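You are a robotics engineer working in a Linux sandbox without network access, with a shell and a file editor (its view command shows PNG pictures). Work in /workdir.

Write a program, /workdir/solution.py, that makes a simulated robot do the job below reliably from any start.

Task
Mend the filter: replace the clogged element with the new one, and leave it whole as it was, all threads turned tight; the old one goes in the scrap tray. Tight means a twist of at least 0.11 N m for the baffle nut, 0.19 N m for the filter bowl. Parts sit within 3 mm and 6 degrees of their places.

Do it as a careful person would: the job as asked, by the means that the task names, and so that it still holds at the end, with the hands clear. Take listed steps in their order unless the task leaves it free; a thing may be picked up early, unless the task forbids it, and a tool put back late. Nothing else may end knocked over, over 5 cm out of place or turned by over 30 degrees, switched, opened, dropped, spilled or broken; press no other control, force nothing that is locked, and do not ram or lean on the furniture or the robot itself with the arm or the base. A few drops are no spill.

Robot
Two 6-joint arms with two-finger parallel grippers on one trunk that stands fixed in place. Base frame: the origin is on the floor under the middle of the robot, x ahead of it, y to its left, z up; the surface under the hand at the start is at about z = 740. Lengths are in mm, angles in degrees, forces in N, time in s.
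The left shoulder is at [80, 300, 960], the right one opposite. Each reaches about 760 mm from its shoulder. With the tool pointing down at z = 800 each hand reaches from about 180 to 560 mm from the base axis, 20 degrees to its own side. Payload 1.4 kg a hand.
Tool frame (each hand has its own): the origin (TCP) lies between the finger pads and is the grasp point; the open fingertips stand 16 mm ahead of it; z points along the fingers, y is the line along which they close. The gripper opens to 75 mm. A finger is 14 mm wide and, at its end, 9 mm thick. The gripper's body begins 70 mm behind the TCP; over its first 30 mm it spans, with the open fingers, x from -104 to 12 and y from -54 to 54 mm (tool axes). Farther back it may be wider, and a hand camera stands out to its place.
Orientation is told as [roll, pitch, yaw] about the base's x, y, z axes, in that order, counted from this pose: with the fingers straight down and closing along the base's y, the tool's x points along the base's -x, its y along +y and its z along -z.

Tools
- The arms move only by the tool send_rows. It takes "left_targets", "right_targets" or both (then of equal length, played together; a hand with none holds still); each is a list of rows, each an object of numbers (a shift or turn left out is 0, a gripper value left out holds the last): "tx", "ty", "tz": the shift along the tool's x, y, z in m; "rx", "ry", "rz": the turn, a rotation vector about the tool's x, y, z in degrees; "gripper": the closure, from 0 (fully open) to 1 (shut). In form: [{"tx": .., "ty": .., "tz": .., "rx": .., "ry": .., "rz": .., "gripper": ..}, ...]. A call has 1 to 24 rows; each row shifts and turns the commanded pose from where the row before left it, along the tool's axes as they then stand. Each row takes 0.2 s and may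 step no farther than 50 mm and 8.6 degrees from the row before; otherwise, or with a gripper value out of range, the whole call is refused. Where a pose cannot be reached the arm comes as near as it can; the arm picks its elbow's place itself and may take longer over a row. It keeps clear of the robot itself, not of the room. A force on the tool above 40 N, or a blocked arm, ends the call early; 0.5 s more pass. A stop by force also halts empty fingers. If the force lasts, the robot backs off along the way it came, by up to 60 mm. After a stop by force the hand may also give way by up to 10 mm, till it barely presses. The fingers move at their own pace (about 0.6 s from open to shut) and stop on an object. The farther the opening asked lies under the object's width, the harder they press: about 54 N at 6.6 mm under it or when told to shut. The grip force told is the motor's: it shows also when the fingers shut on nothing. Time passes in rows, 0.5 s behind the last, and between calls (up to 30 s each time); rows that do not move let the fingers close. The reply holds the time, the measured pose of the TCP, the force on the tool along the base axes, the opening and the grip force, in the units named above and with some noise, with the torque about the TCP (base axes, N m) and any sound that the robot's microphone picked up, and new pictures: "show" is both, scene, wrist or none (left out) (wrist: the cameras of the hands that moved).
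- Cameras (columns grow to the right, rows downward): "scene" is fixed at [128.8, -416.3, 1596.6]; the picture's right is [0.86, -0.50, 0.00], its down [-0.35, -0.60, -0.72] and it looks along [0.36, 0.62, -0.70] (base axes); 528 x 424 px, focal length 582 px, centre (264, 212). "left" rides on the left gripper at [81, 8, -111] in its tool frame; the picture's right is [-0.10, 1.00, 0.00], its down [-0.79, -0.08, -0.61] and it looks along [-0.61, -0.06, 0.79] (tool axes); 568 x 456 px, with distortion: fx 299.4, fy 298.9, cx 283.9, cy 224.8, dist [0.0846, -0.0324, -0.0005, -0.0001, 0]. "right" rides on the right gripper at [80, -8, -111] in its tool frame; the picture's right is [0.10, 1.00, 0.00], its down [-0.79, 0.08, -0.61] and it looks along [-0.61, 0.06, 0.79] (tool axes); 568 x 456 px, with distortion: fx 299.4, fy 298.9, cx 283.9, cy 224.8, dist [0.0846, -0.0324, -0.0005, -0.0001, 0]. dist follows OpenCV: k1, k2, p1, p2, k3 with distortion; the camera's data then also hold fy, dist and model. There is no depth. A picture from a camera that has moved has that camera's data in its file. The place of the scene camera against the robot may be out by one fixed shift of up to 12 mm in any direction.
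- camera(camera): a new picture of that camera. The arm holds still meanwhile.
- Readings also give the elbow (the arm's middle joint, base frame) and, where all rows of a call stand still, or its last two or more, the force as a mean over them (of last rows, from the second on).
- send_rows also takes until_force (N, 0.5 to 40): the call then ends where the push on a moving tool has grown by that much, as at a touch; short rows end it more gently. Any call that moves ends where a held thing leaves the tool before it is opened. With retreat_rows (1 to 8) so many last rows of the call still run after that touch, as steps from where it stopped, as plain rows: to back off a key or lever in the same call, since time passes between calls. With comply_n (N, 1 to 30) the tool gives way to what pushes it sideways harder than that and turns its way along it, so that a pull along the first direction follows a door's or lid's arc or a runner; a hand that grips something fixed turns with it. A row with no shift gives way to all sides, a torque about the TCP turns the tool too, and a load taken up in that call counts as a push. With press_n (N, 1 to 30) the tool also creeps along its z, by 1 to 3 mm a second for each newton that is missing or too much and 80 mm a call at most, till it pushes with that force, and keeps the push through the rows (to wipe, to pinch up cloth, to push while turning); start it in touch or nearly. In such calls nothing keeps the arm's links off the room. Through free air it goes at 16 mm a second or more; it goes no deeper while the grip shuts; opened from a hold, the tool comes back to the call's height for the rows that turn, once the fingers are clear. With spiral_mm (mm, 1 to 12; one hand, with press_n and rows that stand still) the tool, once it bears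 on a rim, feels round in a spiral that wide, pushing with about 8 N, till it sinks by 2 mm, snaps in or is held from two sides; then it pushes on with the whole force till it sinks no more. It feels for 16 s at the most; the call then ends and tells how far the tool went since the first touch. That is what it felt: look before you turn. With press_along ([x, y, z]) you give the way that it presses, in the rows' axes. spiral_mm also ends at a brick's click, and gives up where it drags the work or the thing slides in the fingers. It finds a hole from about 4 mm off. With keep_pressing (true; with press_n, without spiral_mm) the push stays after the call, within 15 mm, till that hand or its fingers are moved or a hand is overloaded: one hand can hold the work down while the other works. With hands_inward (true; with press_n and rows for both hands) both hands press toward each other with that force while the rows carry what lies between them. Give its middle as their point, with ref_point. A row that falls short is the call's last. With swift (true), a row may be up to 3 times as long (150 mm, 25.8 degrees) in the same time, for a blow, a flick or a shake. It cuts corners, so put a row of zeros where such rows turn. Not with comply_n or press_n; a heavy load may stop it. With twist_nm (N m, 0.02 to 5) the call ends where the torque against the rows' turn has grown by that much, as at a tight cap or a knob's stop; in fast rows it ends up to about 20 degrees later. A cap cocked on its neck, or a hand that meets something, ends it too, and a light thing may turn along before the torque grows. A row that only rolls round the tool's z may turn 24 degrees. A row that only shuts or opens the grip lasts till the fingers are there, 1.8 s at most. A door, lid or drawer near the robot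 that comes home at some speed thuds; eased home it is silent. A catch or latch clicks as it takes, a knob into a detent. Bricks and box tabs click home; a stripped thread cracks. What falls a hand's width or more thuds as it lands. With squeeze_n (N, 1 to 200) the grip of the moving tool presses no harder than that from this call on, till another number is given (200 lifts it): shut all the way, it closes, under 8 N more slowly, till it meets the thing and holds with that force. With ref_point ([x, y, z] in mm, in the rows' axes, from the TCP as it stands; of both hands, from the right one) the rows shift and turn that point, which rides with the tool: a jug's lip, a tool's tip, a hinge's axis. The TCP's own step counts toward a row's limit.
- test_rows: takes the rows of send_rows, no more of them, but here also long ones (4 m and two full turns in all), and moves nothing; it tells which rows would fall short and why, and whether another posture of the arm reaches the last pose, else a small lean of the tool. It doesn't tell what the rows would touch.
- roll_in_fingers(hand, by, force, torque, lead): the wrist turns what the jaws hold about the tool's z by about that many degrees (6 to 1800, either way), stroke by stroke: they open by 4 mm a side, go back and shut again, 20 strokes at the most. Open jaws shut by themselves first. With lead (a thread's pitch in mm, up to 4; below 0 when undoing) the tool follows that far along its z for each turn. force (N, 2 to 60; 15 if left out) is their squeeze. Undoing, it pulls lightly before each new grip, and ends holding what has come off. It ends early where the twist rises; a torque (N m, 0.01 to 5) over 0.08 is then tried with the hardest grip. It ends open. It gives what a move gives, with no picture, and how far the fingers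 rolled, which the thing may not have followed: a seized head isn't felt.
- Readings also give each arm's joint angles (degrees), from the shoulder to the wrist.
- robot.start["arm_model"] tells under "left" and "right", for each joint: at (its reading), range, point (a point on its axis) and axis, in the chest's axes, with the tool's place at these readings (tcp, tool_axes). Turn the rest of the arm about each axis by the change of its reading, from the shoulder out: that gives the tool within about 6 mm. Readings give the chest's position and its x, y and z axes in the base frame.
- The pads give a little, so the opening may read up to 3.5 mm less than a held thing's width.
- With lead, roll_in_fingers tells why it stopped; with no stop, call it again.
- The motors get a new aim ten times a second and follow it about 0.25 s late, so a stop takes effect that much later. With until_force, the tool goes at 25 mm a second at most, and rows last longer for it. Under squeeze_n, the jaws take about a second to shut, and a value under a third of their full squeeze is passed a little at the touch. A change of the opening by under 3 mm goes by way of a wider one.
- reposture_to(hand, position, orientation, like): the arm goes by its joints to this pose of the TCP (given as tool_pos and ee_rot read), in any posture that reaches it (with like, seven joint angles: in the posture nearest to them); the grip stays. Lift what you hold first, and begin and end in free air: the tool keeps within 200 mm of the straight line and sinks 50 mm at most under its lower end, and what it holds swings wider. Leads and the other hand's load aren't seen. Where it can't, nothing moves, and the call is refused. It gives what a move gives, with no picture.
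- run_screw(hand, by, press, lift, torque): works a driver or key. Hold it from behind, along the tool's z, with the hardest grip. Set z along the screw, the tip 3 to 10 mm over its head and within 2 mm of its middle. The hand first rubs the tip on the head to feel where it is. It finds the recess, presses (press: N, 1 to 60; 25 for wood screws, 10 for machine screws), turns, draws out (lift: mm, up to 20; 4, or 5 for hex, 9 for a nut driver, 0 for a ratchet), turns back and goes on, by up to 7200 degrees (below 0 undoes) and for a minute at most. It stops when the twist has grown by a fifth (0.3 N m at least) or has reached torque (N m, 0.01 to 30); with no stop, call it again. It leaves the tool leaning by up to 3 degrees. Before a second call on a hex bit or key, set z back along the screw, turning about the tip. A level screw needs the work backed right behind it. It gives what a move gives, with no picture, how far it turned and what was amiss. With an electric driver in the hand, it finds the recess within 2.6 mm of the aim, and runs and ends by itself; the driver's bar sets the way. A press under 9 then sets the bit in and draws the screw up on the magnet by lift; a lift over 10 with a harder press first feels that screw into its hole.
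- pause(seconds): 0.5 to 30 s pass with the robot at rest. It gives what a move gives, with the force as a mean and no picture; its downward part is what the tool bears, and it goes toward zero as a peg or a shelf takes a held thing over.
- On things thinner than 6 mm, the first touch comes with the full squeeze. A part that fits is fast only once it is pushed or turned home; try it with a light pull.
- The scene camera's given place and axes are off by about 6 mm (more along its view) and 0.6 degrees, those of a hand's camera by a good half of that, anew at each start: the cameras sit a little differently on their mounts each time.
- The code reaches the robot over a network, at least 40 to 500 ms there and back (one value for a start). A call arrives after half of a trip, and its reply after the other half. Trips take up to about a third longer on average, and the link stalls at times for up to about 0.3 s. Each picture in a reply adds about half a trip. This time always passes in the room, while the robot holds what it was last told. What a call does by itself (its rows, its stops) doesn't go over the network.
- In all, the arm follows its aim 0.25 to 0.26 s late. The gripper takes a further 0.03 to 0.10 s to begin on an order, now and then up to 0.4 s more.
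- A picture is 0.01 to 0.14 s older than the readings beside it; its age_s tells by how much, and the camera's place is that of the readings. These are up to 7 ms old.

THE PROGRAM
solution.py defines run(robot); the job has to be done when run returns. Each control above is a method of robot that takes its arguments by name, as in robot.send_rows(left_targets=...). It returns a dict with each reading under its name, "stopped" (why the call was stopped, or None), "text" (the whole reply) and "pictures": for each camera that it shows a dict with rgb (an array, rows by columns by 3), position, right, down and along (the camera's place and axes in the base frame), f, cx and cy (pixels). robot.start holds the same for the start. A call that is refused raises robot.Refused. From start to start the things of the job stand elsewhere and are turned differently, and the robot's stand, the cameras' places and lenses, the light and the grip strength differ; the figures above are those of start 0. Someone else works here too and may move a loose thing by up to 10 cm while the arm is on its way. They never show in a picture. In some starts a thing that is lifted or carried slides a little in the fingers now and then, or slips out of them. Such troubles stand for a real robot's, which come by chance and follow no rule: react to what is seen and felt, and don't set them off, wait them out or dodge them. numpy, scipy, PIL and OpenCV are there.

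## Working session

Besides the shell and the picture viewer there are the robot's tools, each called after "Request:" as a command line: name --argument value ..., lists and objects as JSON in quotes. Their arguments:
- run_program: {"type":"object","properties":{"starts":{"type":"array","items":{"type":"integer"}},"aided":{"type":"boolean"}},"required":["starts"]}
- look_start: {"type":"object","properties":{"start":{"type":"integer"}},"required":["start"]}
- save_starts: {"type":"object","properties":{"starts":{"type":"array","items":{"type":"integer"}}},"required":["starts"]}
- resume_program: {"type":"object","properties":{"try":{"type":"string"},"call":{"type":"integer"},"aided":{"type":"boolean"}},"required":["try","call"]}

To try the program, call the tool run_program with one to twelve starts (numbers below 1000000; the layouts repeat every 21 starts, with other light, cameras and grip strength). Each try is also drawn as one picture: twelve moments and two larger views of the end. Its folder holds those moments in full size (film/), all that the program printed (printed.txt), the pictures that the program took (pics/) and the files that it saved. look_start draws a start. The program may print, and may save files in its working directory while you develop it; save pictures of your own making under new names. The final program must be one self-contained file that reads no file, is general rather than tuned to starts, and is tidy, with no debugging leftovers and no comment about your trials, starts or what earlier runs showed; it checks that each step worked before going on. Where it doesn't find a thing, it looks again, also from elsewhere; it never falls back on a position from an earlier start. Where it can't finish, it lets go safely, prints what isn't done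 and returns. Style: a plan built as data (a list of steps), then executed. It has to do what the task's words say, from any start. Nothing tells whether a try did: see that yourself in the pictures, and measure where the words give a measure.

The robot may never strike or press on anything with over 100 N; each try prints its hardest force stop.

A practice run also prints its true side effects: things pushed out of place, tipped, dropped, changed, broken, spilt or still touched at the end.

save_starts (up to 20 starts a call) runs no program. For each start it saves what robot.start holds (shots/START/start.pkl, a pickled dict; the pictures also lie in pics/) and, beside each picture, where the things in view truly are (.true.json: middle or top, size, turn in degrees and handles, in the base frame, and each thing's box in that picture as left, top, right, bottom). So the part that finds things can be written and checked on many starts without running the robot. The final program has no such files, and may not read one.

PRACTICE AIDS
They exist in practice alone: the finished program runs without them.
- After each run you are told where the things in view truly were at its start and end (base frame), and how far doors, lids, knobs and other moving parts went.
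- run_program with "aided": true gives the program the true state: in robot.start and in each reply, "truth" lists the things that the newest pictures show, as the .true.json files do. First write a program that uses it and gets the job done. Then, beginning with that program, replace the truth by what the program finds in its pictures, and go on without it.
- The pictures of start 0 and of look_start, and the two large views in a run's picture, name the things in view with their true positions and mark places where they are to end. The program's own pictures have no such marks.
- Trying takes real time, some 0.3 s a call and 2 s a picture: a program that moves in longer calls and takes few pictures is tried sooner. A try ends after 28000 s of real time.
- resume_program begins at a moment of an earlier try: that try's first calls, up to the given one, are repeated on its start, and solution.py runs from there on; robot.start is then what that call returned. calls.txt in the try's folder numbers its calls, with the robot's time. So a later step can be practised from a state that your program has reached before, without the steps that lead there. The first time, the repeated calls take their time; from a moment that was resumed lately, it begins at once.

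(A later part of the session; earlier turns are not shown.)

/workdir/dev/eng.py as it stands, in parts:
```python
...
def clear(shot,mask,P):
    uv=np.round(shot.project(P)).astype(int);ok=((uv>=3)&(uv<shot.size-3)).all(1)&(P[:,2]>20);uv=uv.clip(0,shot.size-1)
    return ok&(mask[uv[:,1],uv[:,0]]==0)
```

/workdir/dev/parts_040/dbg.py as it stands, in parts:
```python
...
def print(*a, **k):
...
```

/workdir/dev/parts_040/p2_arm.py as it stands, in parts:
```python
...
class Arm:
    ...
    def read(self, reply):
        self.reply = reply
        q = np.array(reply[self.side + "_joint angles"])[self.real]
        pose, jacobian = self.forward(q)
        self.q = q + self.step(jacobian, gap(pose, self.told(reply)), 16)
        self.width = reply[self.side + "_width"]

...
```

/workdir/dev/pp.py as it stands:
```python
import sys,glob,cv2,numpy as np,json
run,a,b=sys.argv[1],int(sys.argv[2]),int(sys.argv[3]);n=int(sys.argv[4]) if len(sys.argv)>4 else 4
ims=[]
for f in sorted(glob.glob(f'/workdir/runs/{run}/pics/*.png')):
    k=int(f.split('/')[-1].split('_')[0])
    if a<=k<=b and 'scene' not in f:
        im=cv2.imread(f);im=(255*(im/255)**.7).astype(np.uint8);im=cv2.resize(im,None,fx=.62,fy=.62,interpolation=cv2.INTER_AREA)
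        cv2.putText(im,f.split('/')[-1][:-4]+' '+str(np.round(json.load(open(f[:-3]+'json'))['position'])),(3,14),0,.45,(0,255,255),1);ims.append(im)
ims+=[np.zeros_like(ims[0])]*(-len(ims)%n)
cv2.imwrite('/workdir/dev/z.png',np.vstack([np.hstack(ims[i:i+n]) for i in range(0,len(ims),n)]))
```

View /workdir/dev/z.png

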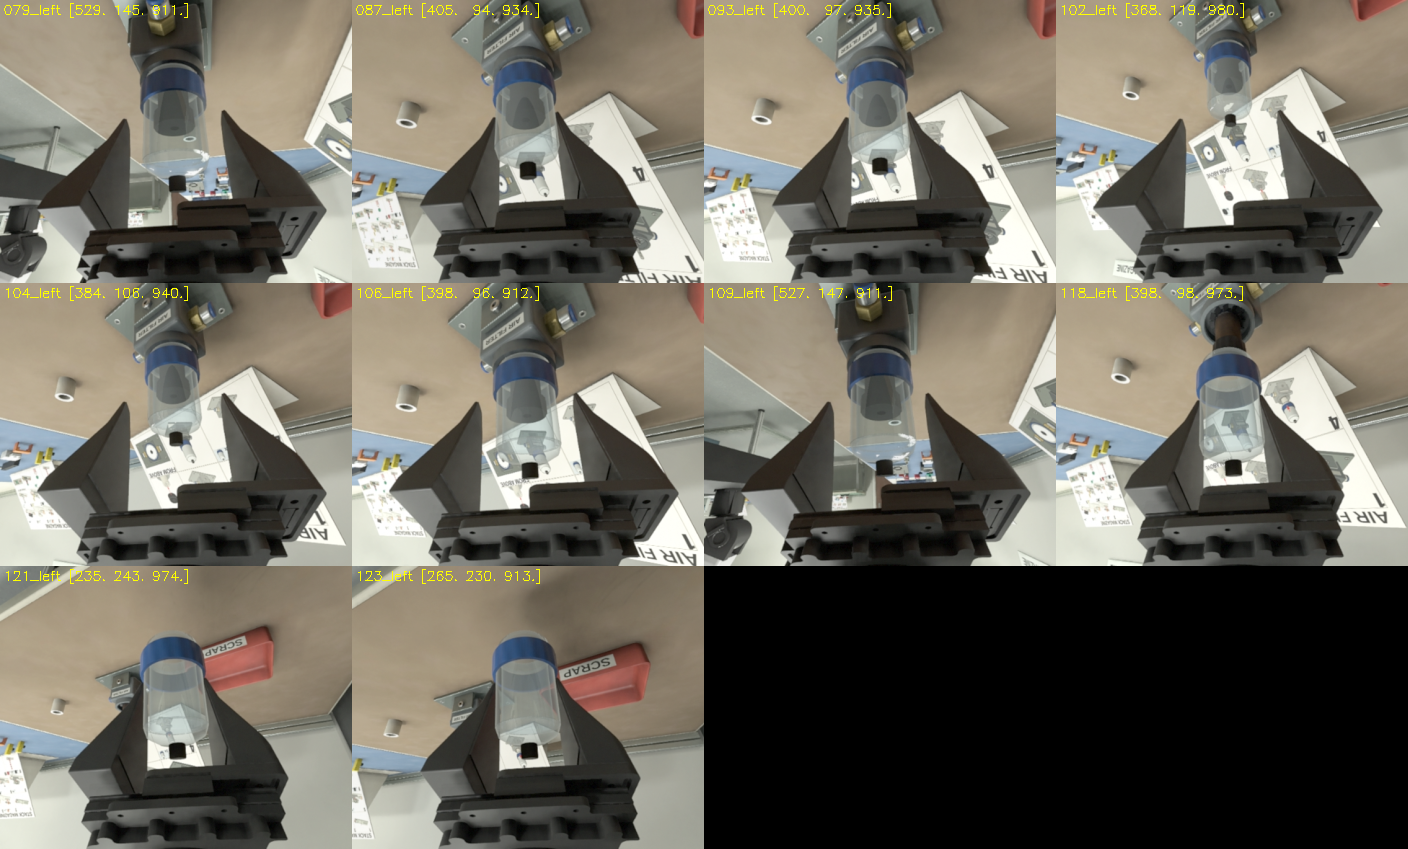

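```bash
cd /workdir && cat parts/dbg.py | head -130; python3 - <<'E'
import glob,re
out=[]
for f in sorted(glob.glob('/workdir/runs/0[23]*/printed.txt')):
    t=open(f).read().split('\n')
    seq=[];cur=None
    for l in t:
        if l.startswith('==') or 'ACTION' in l or 'action' in l: cur=l[:60]
        m=re.search(r'rise (-?[\d.]+)',l)
        if m: seq.append(m.group(1))
    if seq: print(f.split('/')[-2],' '.join(seq))
E
```

```text
import pickle, os
np.set_printoptions(precision=2, suppress=True, linewidth=220)
LOG = []
SHOTS = []
QUIET = [False]
_print = print


def print(*a, **k):
    if __name__ == "<run_path>":
        with open("debug.txt", "a") as f:
            _print(*a, file=f)
        if not str(a[0]).startswith(("Trouble", "Not done", "The ", "FAILED")):
            return
    _print(*a, **k)


def note(arm, reply):
    h = arm.side
    r = {k: v for k, v in reply.items() if k not in ("pictures", "arm_model")}
    LOG.append(dict(side=h, q=arm.q.copy(), aim=arm.aim_q.copy(), pose=arm.pose, reply=r, error=arm.error.copy()))
    extra = [x for x in reply["text"].split("\n") if not x.startswith(("left_", "right_", "time", "chest", "left joints", "right joints"))]
    if not QUIET[0] or extra or reply["stopped"]:
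        print(f"  {arm.robot.count} t={reply['time']:.1f} {h[0]} p={arm.pose[:3, 3]} lead={arm.aim_q - arm.q} F={reply[h + '_force']} T={reply[h + '_ft_torque']} w={arm.width} g={reply[h + '_grasp_force']}", reply["stopped"] or "", extra or "")


def note_shot(arm, shot):
    shot.index = len(SHOTS)
    with open("shots.bin", "ab") as f:
        pickle.dump((cv2.imencode(".png", shot.rgb)[1], cv2.imencode(".png", shot.hidden)[1]), f)
    SHOTS.append(dict(side=arm.side, shot=dict(vars(shot), surfaces=None, channels=None, rgb=None, hidden=None), q=arm.q.copy(), width=arm.width, mount=arm.mount, told=arm.forward(arm.q)[0], pose=arm.pose, time=arm.reply["time"], truth=getattr(arm.robot, "last_truth", None), fits=[]))


def note_fit(name, fit):
    if fit.share > .5 or name != "near": print(f"  fit#{getattr(fit.shot, 'index', -1)} {name} x={fit.x} share={fit.share:.2f} n={fit.count} merit={fit.merit:.2f}")
    if hasattr(fit.shot, "index"):
        SHOTS[fit.shot.index]["fits"].append((name, fit.view(fit.x), getattr(fit, "debug", None), fit.share))


class Spy:
    def __init__(self, robot):
        self.robot, self.start, self.Refused = robot, robot.start, robot.Refused
        self.last_truth = robot.start.get("truth")
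        self.count = 0

    def __getattr__(self, name):
        def call(**kw):
            r = getattr(self.robot, name)(**kw)
            self.count += 1
            if "truth" in r:
                self.last_truth = r["truth"]
            return r
        return call


def truth(robot, name):
    for t in robot.last_truth or []:
        if t["name"] == name and "centre" in t:
            return t


def show_truth(robot, *names):
    for n in names:
        t = truth(robot, n)
        if t:
            print("  TRUTH", n, t["centre"], "yaw", t["yaw"], "tilt", t["tilt"], t["foot_top_z"])


def dump(**more):
    pickle.dump(dict(log=LOG, shots=SHOTS, **more), open("log.pkl", "wb"))


def checkpoint(name, robot, state):
    class P(pickle.Pickler):
        def persistent_id(self, o):
            if o is robot: return ("robot", "")
            if isinstance(o, Part): return ("global", next(k for k in ("BOWL", "NUT", "CLOGGED", "ELEMENT") if globals()[k] is o))
            if isinstance(o, type) and o.__name__ in CLASSES: return ("global", o.__name__)
    with open(f"cp_{name}.pkl", "wb") as f:
        P(f).dump((robot.count, state))
    print(f"CHECKPOINT {name} call {robot.count}")


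def resume(path, robot):
    import glob
    class U(pickle.Unpickler):
        def persistent_load(self, k):
            return robot if k[0] == "robot" else globals()[k[1]]
    count, state = U(open(glob.glob("/workdir/runs/" + path)[0], "rb")).load()
    if robot is not None:
        robot.count = count
    return state


CLASSES = ("Arm", "Job", "Bench")


def restore(path, robot):
    import glob
    robot.count, state = pickle.load(open(glob.glob("/workdir/runs/" + path)[0], "rb"))
    def build(o):
        if isinstance(o, dict) and "__class__" in o:
            new = object.__new__(globals()[o["__class__"]])
            vars(new).update({k: build(v) for k, v in o.items() if k != "__class__"}, robot=robot)
            return new
        return {k: build(v) for k, v in o.items()} if isinstance(o, dict) else [build(v) for v in o] if isinstance(o, list) else o
    return build(state)


def note_text(text):
    print("   ", text)


def note_truth(robot):
    print("  TRUTH", *[f"{t['name']} {t['centre']} y{t['yaw']} t{t['tilt']} {t['foot_top_z']} |" for t in robot.last_truth or [] if "centre" in t and t["name"] in ("baffle nut", "filter bowl", "element", "clogged element") and t["centre"][2] > 795])


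def note_action(job, step, action):
    import time
    name = f"{PLAN.index(step) if step in PLAN else 99}_{action.__name__}"
    print("=====", step.name, name, "t =", max(a.reply["time"] for a in job.arms), "wall", time.strftime("%H:%M:%S"), "cpu %.0f" % time.process_time(), "MB", __import__("resource").getrusage(0).ru_maxrss // 1024)
    checkpoint(name + (f"_{job.robot.count}" if os.path.exists(f"cp_{name}.pkl") else ""), job.robot, job)
022_start3 2.3 2.5
025_start1 1.3 1.8 1.4 1.8 1.2 1.6 7.9 1.8 2.3
025_start14 1.8 1.6 1.6 1.6 8.6 2.5 2.0
```

```bash
cd /workdir && cat parts/p3_models.py
```

```text
# ------------------------------------------------------------------ the things

TILT = 30.0  # lean of the fingers; it keeps the hand's body over the filter
HEAD = [block(29, 29, 5, 57), block(34, 21, 5, 36), block(10, 50, 24, 44)]


def filter_outline(eye, cover=()):
    """The filter's plate, label and socket, less what solids cover; the origin is on the table under its axis."""
    plate = []
    for side, depth, half in ((0, 40, 60), (180, 40, 60), (90, 60, 40), (270, 60, 40)):
        out, along = level(side), level(side + 90) * (half - 2)
        if eye @ out > depth + 0.15 * eye[2]:
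            plate.append(line(out * depth - along, out * depth + along, out, RED + 0.3 * LIGHT, int(half * 0.4)))
        else:
            top = out * depth + 4.8 * UP
            plate.append(line(top - along, top + along, out, RED, int(half * 0.4)))
    layers = [(np.concatenate(plate), HEAD + [drum(27, 55, 68), drum(17, 60, 112), *cover]),
              (arc(23.2, 67.4, heading(eye), 115, (1, 0), LIGHT, 30), [drum(13, 64, 96), *cover])]
    if -eye[0] - 28 > 0.3 * norm(eye - [-28, 0, 46]):
        label = [line((-28.4, -19, z), (-28.4, 19, z), s * UP, -LIGHT, 10) for z, s in ((41.1, -1), (51.7, 1))]
        label += [line((-28.4, s * 21.4, 42.5), (-28.4, s * 21.4, 50), (0, s, 0), -LIGHT, 4) for s in (-1, 1)]
        layers.append((np.concatenate(label), []))
    return layers


def knob_edges(eye):
    front = heading(eye)
    return np.concatenate([flanks(eye, 5.5, 84, 91, LIGHT, 3), arc(5.5, 82.8, front, 50, (0, -1), LIGHT, 3),
                           arc(5.5, 91.9, front + 180, 50, (0, 1), LIGHT, 3)])


def bowl_outline(eye):
    """The bowl's blue ring and black knob; the origin is at its open end."""
    front = heading(eye)
    ring = [arc(26.15, 9.9, front, 70, (0, -1), -BLUE, 16), arc(23.7, 28.15, front, 70, (0, 1), -BLUE, 16),
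            flanks(eye, 26.15, 12, 26, -BLUE, 6)]
    return [(np.concatenate(ring + [knob_edges(eye)]), [])]


def fallen_bowl_outline(eye):
    """The ring and the glass of a bowl that lies, and its knob if that shows."""
    front = heading(eye)
    edges = [arc(23.7 if out * (eye[2] - z) > 0 else 26.15, z, front, 60, (0, out), 0.5 * LIGHT - BLUE, 14)
             for z, out in ((9.9, -1), (28.15, 1))]
    edges += [flanks(eye, 26.15, 12, 26, ANY, 5), flanks(eye, 23.15, 36, 68, ANY, 6)]
    return [(np.concatenate(edges + [knob_edges(eye)] * int(eye[2] > 40)), [])]


def seated_bowl_outline(eye):
    return placed(bowl_outline, frame(BOWL.seat * UP))(eye)


def capped_outline(eye):
    """The filter with the bowl anywhere on its thread."""
    return filter_outline(eye, [drum(27, 55, 156)]) + [(flanks(eye, 26.15, 75, 85, -BLUE, 6), [])]


def whole_outline(eye):
    return filter_outline(eye, [drum(27, 55, 142)]) + seated_bowl_outline(eye)


def shaded(eye):
    """Close to the camera a thing lies in the hand's shadow, and may be lighter or darker than its background."""
    return norm(eye) < 200


def nut_outline(eye):
    front, mix = heading(eye), ANY if shaded(eye) else LIGHT
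    ends = [arc(15.3, z, front + 180 * (out * (eye[2] - z) > 0), 80, (1, out), mix, 20)
            for z, out in ((0, -1), (12.8, 1))]
    return [(np.concatenate(ends + [flanks(eye, 15.9, 2, 11, mix, 4)]), [])]


def tube_outline(near, far, wall, bore=True):
    """An element's outline: its wall, and the near and far rim and the bore of an end that shows."""
    def outline(eye):
        front, mixes = heading(eye), [ANY] * 3 if shaded(eye) else [near, far, wall]
        edges = [flanks(eye, 12.57, 3, 29, mixes[2], 6)]
        for z, out in ((0, -1), (32, 1)):
            if out * (eye[2] - z) > 0.15 * norm(eye):
                edges += [arc(12.57, z, front, 80, (1, 0), mixes[0], 11),
                          arc(12.57, z, front + 180, 100, (1, 0), mixes[1], 13)]
                edges += [arc(8.4, z, front, 180, (1, 0), LIGHT, 8 if shaded(eye) else 16)] * bore
            else:
                edges.append(arc(12.57, z, front, 75, (1, out), mixes[2], 12))
        return [(np.concatenate(edges), [])]
    return outline


@dataclass(frozen=True)
class Thread:
    entry: float  # height of the part's foot where the thread begins
    pitch: float
    torque: float  # what it is tightened to, well above what the task asks


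@dataclass(frozen=True)
class Part:
    name: str
    outline: Callable
    fallen_outline: Callable
    tone: tuple  # ranges of its lightness and its redness, against the table's
    radius: float
    height: float
    width: float  # between the fingers
    hold: float  # height of the grasp point over the foot
    squeeze: float
    seat: float  # height of the foot when it sits on the filter
    slack: float  # how much too high it may look once it has dropped in
    stages: tuple  # heights of the foot at which it is centred on its way down onto the filter
    thread: Thread = None
    reversible: bool = True  # its two ends are alike

    @property
    def opening(self):
        return min(self.width + 29, 75)

    @property
    def solid(self):
        return drum(self.radius + 1, 0, self.height)

    def outline_at(self, pose):
        return placed(self.outline if is_upright(pose) else self.fallen_outline, pose)

    def lying(self, yaw):
        """The part's pose when it lies on its side over the origin, with its top toward the heading yaw."""
        return frame(self.radius * UP - self.height / 2 * level(yaw), turn(yaw * UP) @ turn([0, 90, 0]))

    def room(self, pose):
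        """The radius of a circle on the table that stays clear of the part."""
        return apart(apply(pose, self.solid), self.spot_under(pose)).max() + 6

    def spot_under(self, pose):
        """The point of the surface under the part's middle."""
        solid = apply(pose, drum(self.radius, 0, self.height))
        return np.r_[solid[:, :2].mean(0), solid[:, 2].min()]

    def grasp(self, foot, yaw, tilt=TILT):
        """The tool's pose for gripping the part; its axis then runs through the fingers' tips."""
        return tool_at(foot + self.hold * UP - 0.1 * tilt * level(yaw), yaw, tilt)


BOWL = Part("bowl", bowl_outline, fallen_bowl_outline, tone=((0.2, 3), (-2, 0)),
            radius=26.3, height=92, width=46.3, hold=49, squeeze=28, seat=58, slack=1.6, stages=(116, 84, 70),
            thread=Thread(entry=64, pitch=2, torque=0.45), reversible=False)
NUT = Part("baffle nut", nut_outline, nut_outline, tone=((0.1, 0.72), (-0.3, -0.05)),
           radius=15.9, height=12.7, width=31, hold=19.5, squeeze=25, seat=95.7, slack=1.1, stages=(112, 105),
           thread=Thread(entry=101.7, pitch=1, torque=0.3))
ELEMENT = Part("new element", tube_outline(-LIGHT, WARM - LIGHT, WARM), tube_outline(ANY, ANY, -LIGHT, bore=False),
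               tone=((0.55, 4), (-0.3, 0.04)),
               radius=12.5, height=32, width=25, hold=26, squeeze=14, seat=63.7, slack=0.9, stages=(110, 80, 70))
CLOGGED = replace(ELEMENT, name="clogged element", outline=tube_outline(ANY, ANY, LIGHT),
                  fallen_outline=tube_outline(ANY, LIGHT, LIGHT, bore=False), tone=((0.15, 0.85), (0.04, 0.43)))
```

```bash
cd /workdir && python3 - <<'E'
import glob,re,collections
rows=collections.defaultdict(list)
for f in sorted(glob.glob('/workdir/runs/0[23]*/debug.txt')):
    t=open(f).read().split('\n')
    cur=None;seq=[]
    def flush():
        if seq: rows[cur].append((f.split('/')[-2],list(seq)))
        seq.clear()
    for l in t:
        if l.startswith('====='):
            flush(); cur=re.search(r'\d+_\w+',l).group(0)
        m=re.search(r'rise (-?[\d.]+)',l)
        if m: seq.append(float(m.group(1)))
    flush()
for k,v in rows.items():
    print('##',k)
    for n,s in v:
        if n>='030': print('  ',n,s)
E
```

```text
## 1_take_off
   030_start10 [2.0, 2.5, 2.2, 2.3, 4.7, 10.9]
   030_start13 [0.6, 1.4, 1.1, 1.3, 7.1]
   030_start17 [1.4, 1.6, 1.4, 1.7, 1.3, 1.3, 7.0]
   030_start18 [1.5, 1.6, 1.4, 1.9, 1.4, 1.9, 6.7]
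   030_start2 [1.0, 1.1, 1.1, 1.3, 3.8, 10.4]
   030_start4 [1.1, 1.5, 1.6, 1.8, 1.5, 1.7, 1.5, 9.8]
   030_start5 [2.0, 2.1, 1.8, 2.4, 4.3, 12.4]
   030_start6 [2.2, 2.6, 1.9, 2.2, 1.9, 2.6, 4.2, 12.1]
   030_start9 [1.6, 2.1, 1.6, 2.1, 6.8]
   031_start22 [1.2, 1.7, 1.3, 1.7, 1.5, 1.9, 9.4]
   031_start23 [1.0, 1.2, 1.2, 1.3, 1.2, 1.5, 2.2, 8.9]
   031_start24 [1.8, 2.0, 1.8, 2.2, 1.7, 1.9, 3.3, 11.9]
   031_start27 [2.1, 2.2, 2.2, 2.3, 2.6, 2.6, 6.0]
   031_start28 [1.2, 1.9, 1.6, 1.8, 3.1, 11.3]
   031_start29 [2.0, 2.2, 2.0, 2.5, 1.8, 2.3, 10.8]
   031_start30 [1.2, 1.8, 1.7, 2.2, 7.8]
   031_start31 [2.1, 2.4, 2.1, 2.4, 1.9, 2.4, 9.0]
   031_start32 [1.9, 2.5, 1.9, 2.5, 2.1, 2.6, 3.5, 7.6]
   031_start33 [1.2, 1.3, 1.2, 1.2, 1.4, 1.6, 9.1]
   031_start34 [1.5, 1.6, 0.9, 1.1, 0.5, 1.3, 5.1, 14.4]
   031_start35 [1.6, 2.0, 1.5, 1.9, 10.9]
   034_start24 [1.6, 2.1, 1.7, 1.9, 1.9, 2.0, 5.5, 7.7]
   034_start29 [1.8, 2.4, 2.1, 2.3, 1.8, 2.5, 8.0]
   034_start36 [1.1, 1.3, 1.0, 1.2, 1.3, 1.5, 4.0, 9.3]
   034_start37 [1.2, 1.2, 0.8, 1.0, 1.4, 1.6, 10.0]
   034_start38 [1.3, 1.7, 1.3, 1.5, 4.6, 6.8, 15.7]
   034_start39 [1.3, 1.5, 1.5, 1.6, 1.5, 1.8, 10.9]
   034_start40 [1.4, 1.7, 1.5, 1.6, 1.5, 2.0, 6.9]
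   034_start41 [0.3, 0.8, 0.2, 0.6, 2.8, 9.2]
   034_start42 [1.3, 1.3, 1.4, 1.7, 2.6, 8.4]
   034_start45 [1.6, 2.0, 1.5, 2.0, 1.7, 2.1, 8.3]
   034_start46 [1.6, 1.5, 1.6, 1.8, 4.2, 9.3]
   034_start53 [1.8, 2.3, 1.8, 2.5, 2.0, 2.5, 7.3]
   035_start1 [1.2, 2.0, 1.7, 1.7, 1.2, 1.5, 10.6]
   037_start63 [1.3, 1.5, 1.6, 1.7, 4.7, 10.4]
   037_start65 [1.0, 1.2, 1.1, 1.4, 2.7, 9.0]
   037_start68 [1.8, 2.3, 1.5, 2.0, 2.7, 10.1]
   037_start69 [2.0, 2.3, 1.8, 2.2, 1.6, 2.1, 6.1]
   037_start70 [1.4, 1.7, 1.4, 1.5, 3.3, 8.3]
   037_start71 [2.0, 2.3, 2.1, 2.2, 2.1, 2.4, 9.9]
   037_start73 [2.1, 2.3, 1.7, 2.1, 1.9, 2.4, 4.4, 11.4]
   037_start74 [1.7, 2.1, 1.9, 2.2, 1.7, 2.3, 6.2]
   039_start64 [1.4, 1.7, 1.6, 1.9, 1.5, 1.8, 7.4]
   039_start65 [1.2, 1.2, 1.0, 1.2, 2.0, 8.2]
   039_start65 [3.6, 8.4]
   039_start68 [2.0, 2.2, 2.0, 2.0, 6.8]
   039_start69 [2.0, 2.4, 2.0, 2.3, 2.0, 2.5, 6.6]
   039_start70 [1.5, 1.6, 1.3, 1.6, 6.7]
## 2_take_off
   031_start22 [1.3, 1.6, 1.6, 2.1, 1.4, 1.8, 1.4, 1.8, 9.1]
   031_start23 [1.0, 1.2, 1.0, 1.1, 0.9, 1.3, 1.2, 1.2, 5.7]
   031_start24 [1.8, 2.1, 1.3, 2.0, 1.9, 2.1, 1.8, 2.2, 5.5]
   031_start27 [1.9, 2.5, 1.9, 2.4, 1.7, 2.2, 1.7, 2.4, 8.1]
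   031_start28 [1.7, 1.8, 1.3, 1.8, 1.2, 1.7, 1.4, 1.9, 5.5]
   031_start29 [1.9, 2.6, 1.9, 2.4, 1.8, 2.3, 1.7, 2.2, 3.9, 10.5]
   031_start30 [1.7, 2.0, 1.6, 2.2, 1.5, 1.8, 1.4, 1.8, 8.5]
   031_start31 [1.7, 2.5, 1.7, 2.3, 2.0, 2.5, 2.0, 2.0, 9.6]
   031_start32 [2.1, 2.5, 1.8, 2.0, 2.0, 2.8, 1.9, 2.3, 5.4, 11.1]
   031_start33 [0.8, 0.8, 1.0, 1.0, 0.9, 0.8, 0.8, 0.9, 10.0]
   031_start34 [0.9, 0.9, 0.7, 0.9, 0.9, 0.8, 0.9, 1.0, 6.3]
   031_start35 [1.4, 2.0, 1.5, 2.1, 1.5, 1.8, 1.7, 2.0, 1.9, 2.3, 3.3, 14.7]
   034_start24 [1.6, 2.0, 1.6, 1.9, 1.7, 1.9, 1.6, 2.2, 6.1]
   034_start29 [1.8, 2.3, 1.8, 2.6, 2.2, 1.8, 2.0, 1.8, 9.4]
   034_start36 [0.7, 1.0, 0.7, 0.8, 0.7, 0.7, 1.1, 1.1, 6.6]
   034_start37 [1.3, 1.5, 0.4, 1.3, 0.8, 1.3, 0.7, 0.6, 7.4]
   034_start38 [1.3, 1.7, 1.2, 1.8, 1.3, 1.8, 1.3, 1.8, 6.5]
   034_start39 [1.6, 1.6, 1.3, 1.4, 1.6, 1.8, 1.5, 1.5, 8.4]
   034_start40 [1.5, 1.8, 1.3, 0.6, 1.3, 1.4, 1.6, 1.1, 3.6, 11.6]
   034_start41 [0.2, 1.0, 0.3, 0.6, 0.1, 0.8, 0.4, 1.1, 4.1, 11.8]
   034_start42 [1.1, 1.5, 1.6, 1.8, 1.6, 1.8, 1.7, 2.1, 7.4]
   034_start45 [1.7, 2.2, 1.9, 2.3, 1.9, 2.2, 1.4, 2.0, 6.8]
   034_start46 [1.3, 1.7, 1.3, 2.0, 1.6, 1.9, 1.6, 1.9, 5.2, 11.8]
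   034_start53 [2.1, 2.7, 2.1, 2.5, 1.7, 1.9, 1.9, 2.2, 3.2, 18.6]
## 5_put_on
   031_start22 [1.7, 2.3]
   031_start23 [1.5, 1.7]
   031_start27 [2.5, 3.3]
   031_start28 [1.7, 1.9]
   031_start30 [1.9, 1.3]
   031_start31 [2.4, 3.0]
   031_start32 [2.4, 2.7]
   031_start33 [1.4, 1.8]
   031_start34 [1.4, 2.0]
   031_start35 [1.9, 2.4]
   034_start24 [1.7, 2.2]
   034_start29 [2.1, 2.5]
   034_start36 [1.4, 1.5]
   034_start37 [1.6, 1.8]
   034_start38 [2.0, 2.1]
   034_start39 [2.0, 2.2]
   034_start40 [1.8, 2.0]
   034_start41 [1.0, 1.1]
   034_start42 [1.8, 2.2]
   034_start45 [2.3, 1.4]
   034_start46 [2.0, 2.4]
   034_start53 [2.2, 2.8]
## 6_put_on
   031_start22 [1.7, 2.1]
   031_start23 [1.5, 1.7]
   031_start27 [2.5, 3.0]
   031_start28 [1.8, 2.2]
   031_start30 [1.8, 2.1]
   031_start31 [2.6, 2.8]
   031_start32 [2.4, 2.5]
   031_start33 [1.7, 2.1]
   031_start34 [0.7, 1.0]
   031_start35 [1.8, 2.1]
   034_start24 [1.9, 2.6]
   034_start29 [2.0, 2.5]
   034_start36 [1.5, 1.9]
   034_start37 [1.8, 2.0]
   034_start38 [1.8, 2.0]
   034_start39 [1.9, 2.1]
   034_start40 [1.8, 1.9]
   034_start41 [0.9, 0.8]
   034_start42 [1.8, 2.1]
   034_start45 [2.3, 2.6]
   034_start46 [2.0, 9.5]
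   034_start46 [1.8, 2.3]
   034_start53 [2.2, 2.8]
## 99_recover
## 6_take_off
## 5_take_off
## 3_take_off
   030_start13 [0.2, 0.7, 0.6, 1.1, 0.2, 0.9, 0.3, 0.9, 6.2]
   030_start17 [1.4, 1.8, 1.0, 1.5, 1.4, 1.8, 1.4, 1.8, 8.9]
   030_start2 [1.1, 1.2, 1.0, 1.3, 1.2, 1.4, 1.1, 1.5, 4.6, 11.2]
   030_start6 [2.2, 2.6, 1.8, 2.3, 2.1, 2.9, 1.8, 2.4, 5.1, 12.5]
   030_start9 [1.8, 2.2, 1.5, 2.0, 1.6, 2.3, 1.5, 1.9, 7.7]
   037_start73 [2.2, 2.4, 2.1, 2.1, 2.1, 2.4, 2.2, 2.7, 7.1]
```

```bash
cd /workdir && cat runs/040_start122/printed.txt; sed -n 340,470p runs/040_start122/calls.txt | awk '{printf "%s:%s:%s ",$1,$2,substr($4,1,4)} END{print ""}'; ls runs/040_start122/pics/*.png | xargs -n1 basename | tr '\n' ' '
```

```text
Trouble at 'screw the bowl on': the bowl doesn't go into its place.
The filter is mended.
340:880.5:came 341:882.2:send 342:882.4:came 343:885.1:send 344:885.3:came 345:887.3:send 346:887.5:came 347:889.0:send 348:889.3:came 349:891.4:send 350:891.5:came 351:893.1:send 352:893.2:came 353:893.7:came 354:895.6:send 355:895.8:came 356:898.0:send 357:898.2:came 358:900.5:send 359:900.7:came 360:903.0:send 361:903.2:came 362:905.6:send 363:905.8:came 364:909.6:send 365:911.1:send 366:914.7:send 367:916.0:send 368:916.1:came 369:917.6:send 370:917.7:came 371:918.4:came 372:920.2:send 373:920.4:came 374:922.8:send 375:922.9:came 376:925.1:send 377:925.3:came 378:927.5:send 379:927.7:came 380:929.9:send 381:930.1:came 382:933.7:send 383:935.2:send 384:936.7:send 385:940.3:send 386:941.6:send 387:941.7:came 388:943.3:send 389:943.4:came 390:945.0:send 391:945.1:came 392:945.8:came 393:947.7:send 394:947.9:came 395:950.1:send 396:950.2:came 397:952.5:send 398:952.7:came 399:955.0:send 400:955.1:came 401:957.4:send 402:957.6:came 403:961.4:send 404:962.9:send 405:964.4:send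 406:967.9:send 407:969.2:send 408:969.4:came 409:971.1:send 410:971.3:came 411:972.4:came 412:974.5:send 413:974.7:came 414:977.0:send 415:977.1:came 416:979.5:send 417:979.6:came 418:981.9:send 419:982.1:came 420:984.4:send 421:984.6:came 422:988.3:send 423:989.8:send 424:991.3:send 425:994.9:send 426:996.5:paus 427:997.4:repo 428:997.6:came 429:999.4:send 430:1000.9:send 431:1002.3:send 432:1004.9:send 433:1006.8:send 434:1007.6:repo 435:1007.8:came 436:1009.8:send 437:1011.5:send 438:1011.7:came 439:1013.2:send 440:1013.4:came 441:1014.9:send 442:1015.1:came 443:1018.0:send 444:1018.2:came 445:1019.7:send 446:1019.9:came 447:1022.0:send 448:1022.2:came 449:1023.6:send 450:1023.8:came 451:1025.3:send 452:1025.5:came 453:1026.1:came 454:1028.0:send 455:1028.2:came 456:1031.9:send 457:1033.5:send 458:1034.9:send 459:1036.0:send 460:1041.5:send 461:1042.4:repo 462:1042.5:came 463:1044.1:send 464:1045.1:send 465:1052.2:send 466:1057.6:send 467:1064.8:send 468:1070.2:send 469:1077.4:send 470:1082.8:send 
000_left.png 000_right.png 000_scene.png 005_left.png 010_right.png 012_left.png 015_left.png 017_left.png 020_left.png 024_left.png 026_left.png 029_left.png 032_left.png 052_left.png 075_left.png 080_left.png 083_left.png 086_left.png 091_left.png 095_left.png 097_left.png 099_left.png 103_left.png 119_left.png 133_left.png 145_left.png 171_left.png 177_left.png 180_left.png 182_left.png 187_left.png 191_left.png 193_left.png 195_left.png 202_left.png 206_left.png 208_left.png 213_left.png 215_left.png 220_left.png 222_left.png 224_left.png 229_left.png 232_left.png 235_left.png 238_left.png 240_left.png 242_left.png 244_left.png 245_left.png 247_left.png 249_left.png 252_left.png 255_right.png 261_left.png 263_left.png 265_left.png 269_left.png 272_left.png 275_left.png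 278_left.png 280_left.png 282_left.png 283_left.png 285_left.png 292_left.png 305_left.png 318_left.png 331_left.png 341_left.png 354_left.png 370_left.png 372_left.png 376_left.png 378_left.png 380_left.png 385_left.png 388_left.png 391_left.png 393_left.png 396_left.png 398_left.png 400_left.png 402_left.png 404_left.png 405_left.png 407_left.png 409_left.png 411_left.png 413_left.png 415_left.png 420_left.png 422_left.png 423_left.png 425_left.png 427_left.png 429_left.png 431_left.png 433_left.png 440_left.png 442_left.png 444_left.png 445_left.png 447_left.png 449_left.png 451_left.png 453_left.png 455_left.png 461_left.png 463_left.png 464_left.png 466_left.png 468_left.png 470_left.png 472_left.png 475_left.png 482_left.png 489_left.png 492_left.png 494_left.png 496_left.png 498_left.png 500_left.png 502_left.png 504_left.png 506_left.png 507_left.png 509_left.png 517_left.png 529_left.png 538_left.png 553_left.png 
```

```bash
cd /workdir && python3 dev/pp.py 040_start122 398 433 5 && cp dev/z.png dev/z1.png && python3 dev/pp.py 040_start122 470 520 5
```

```text
(no output)
```

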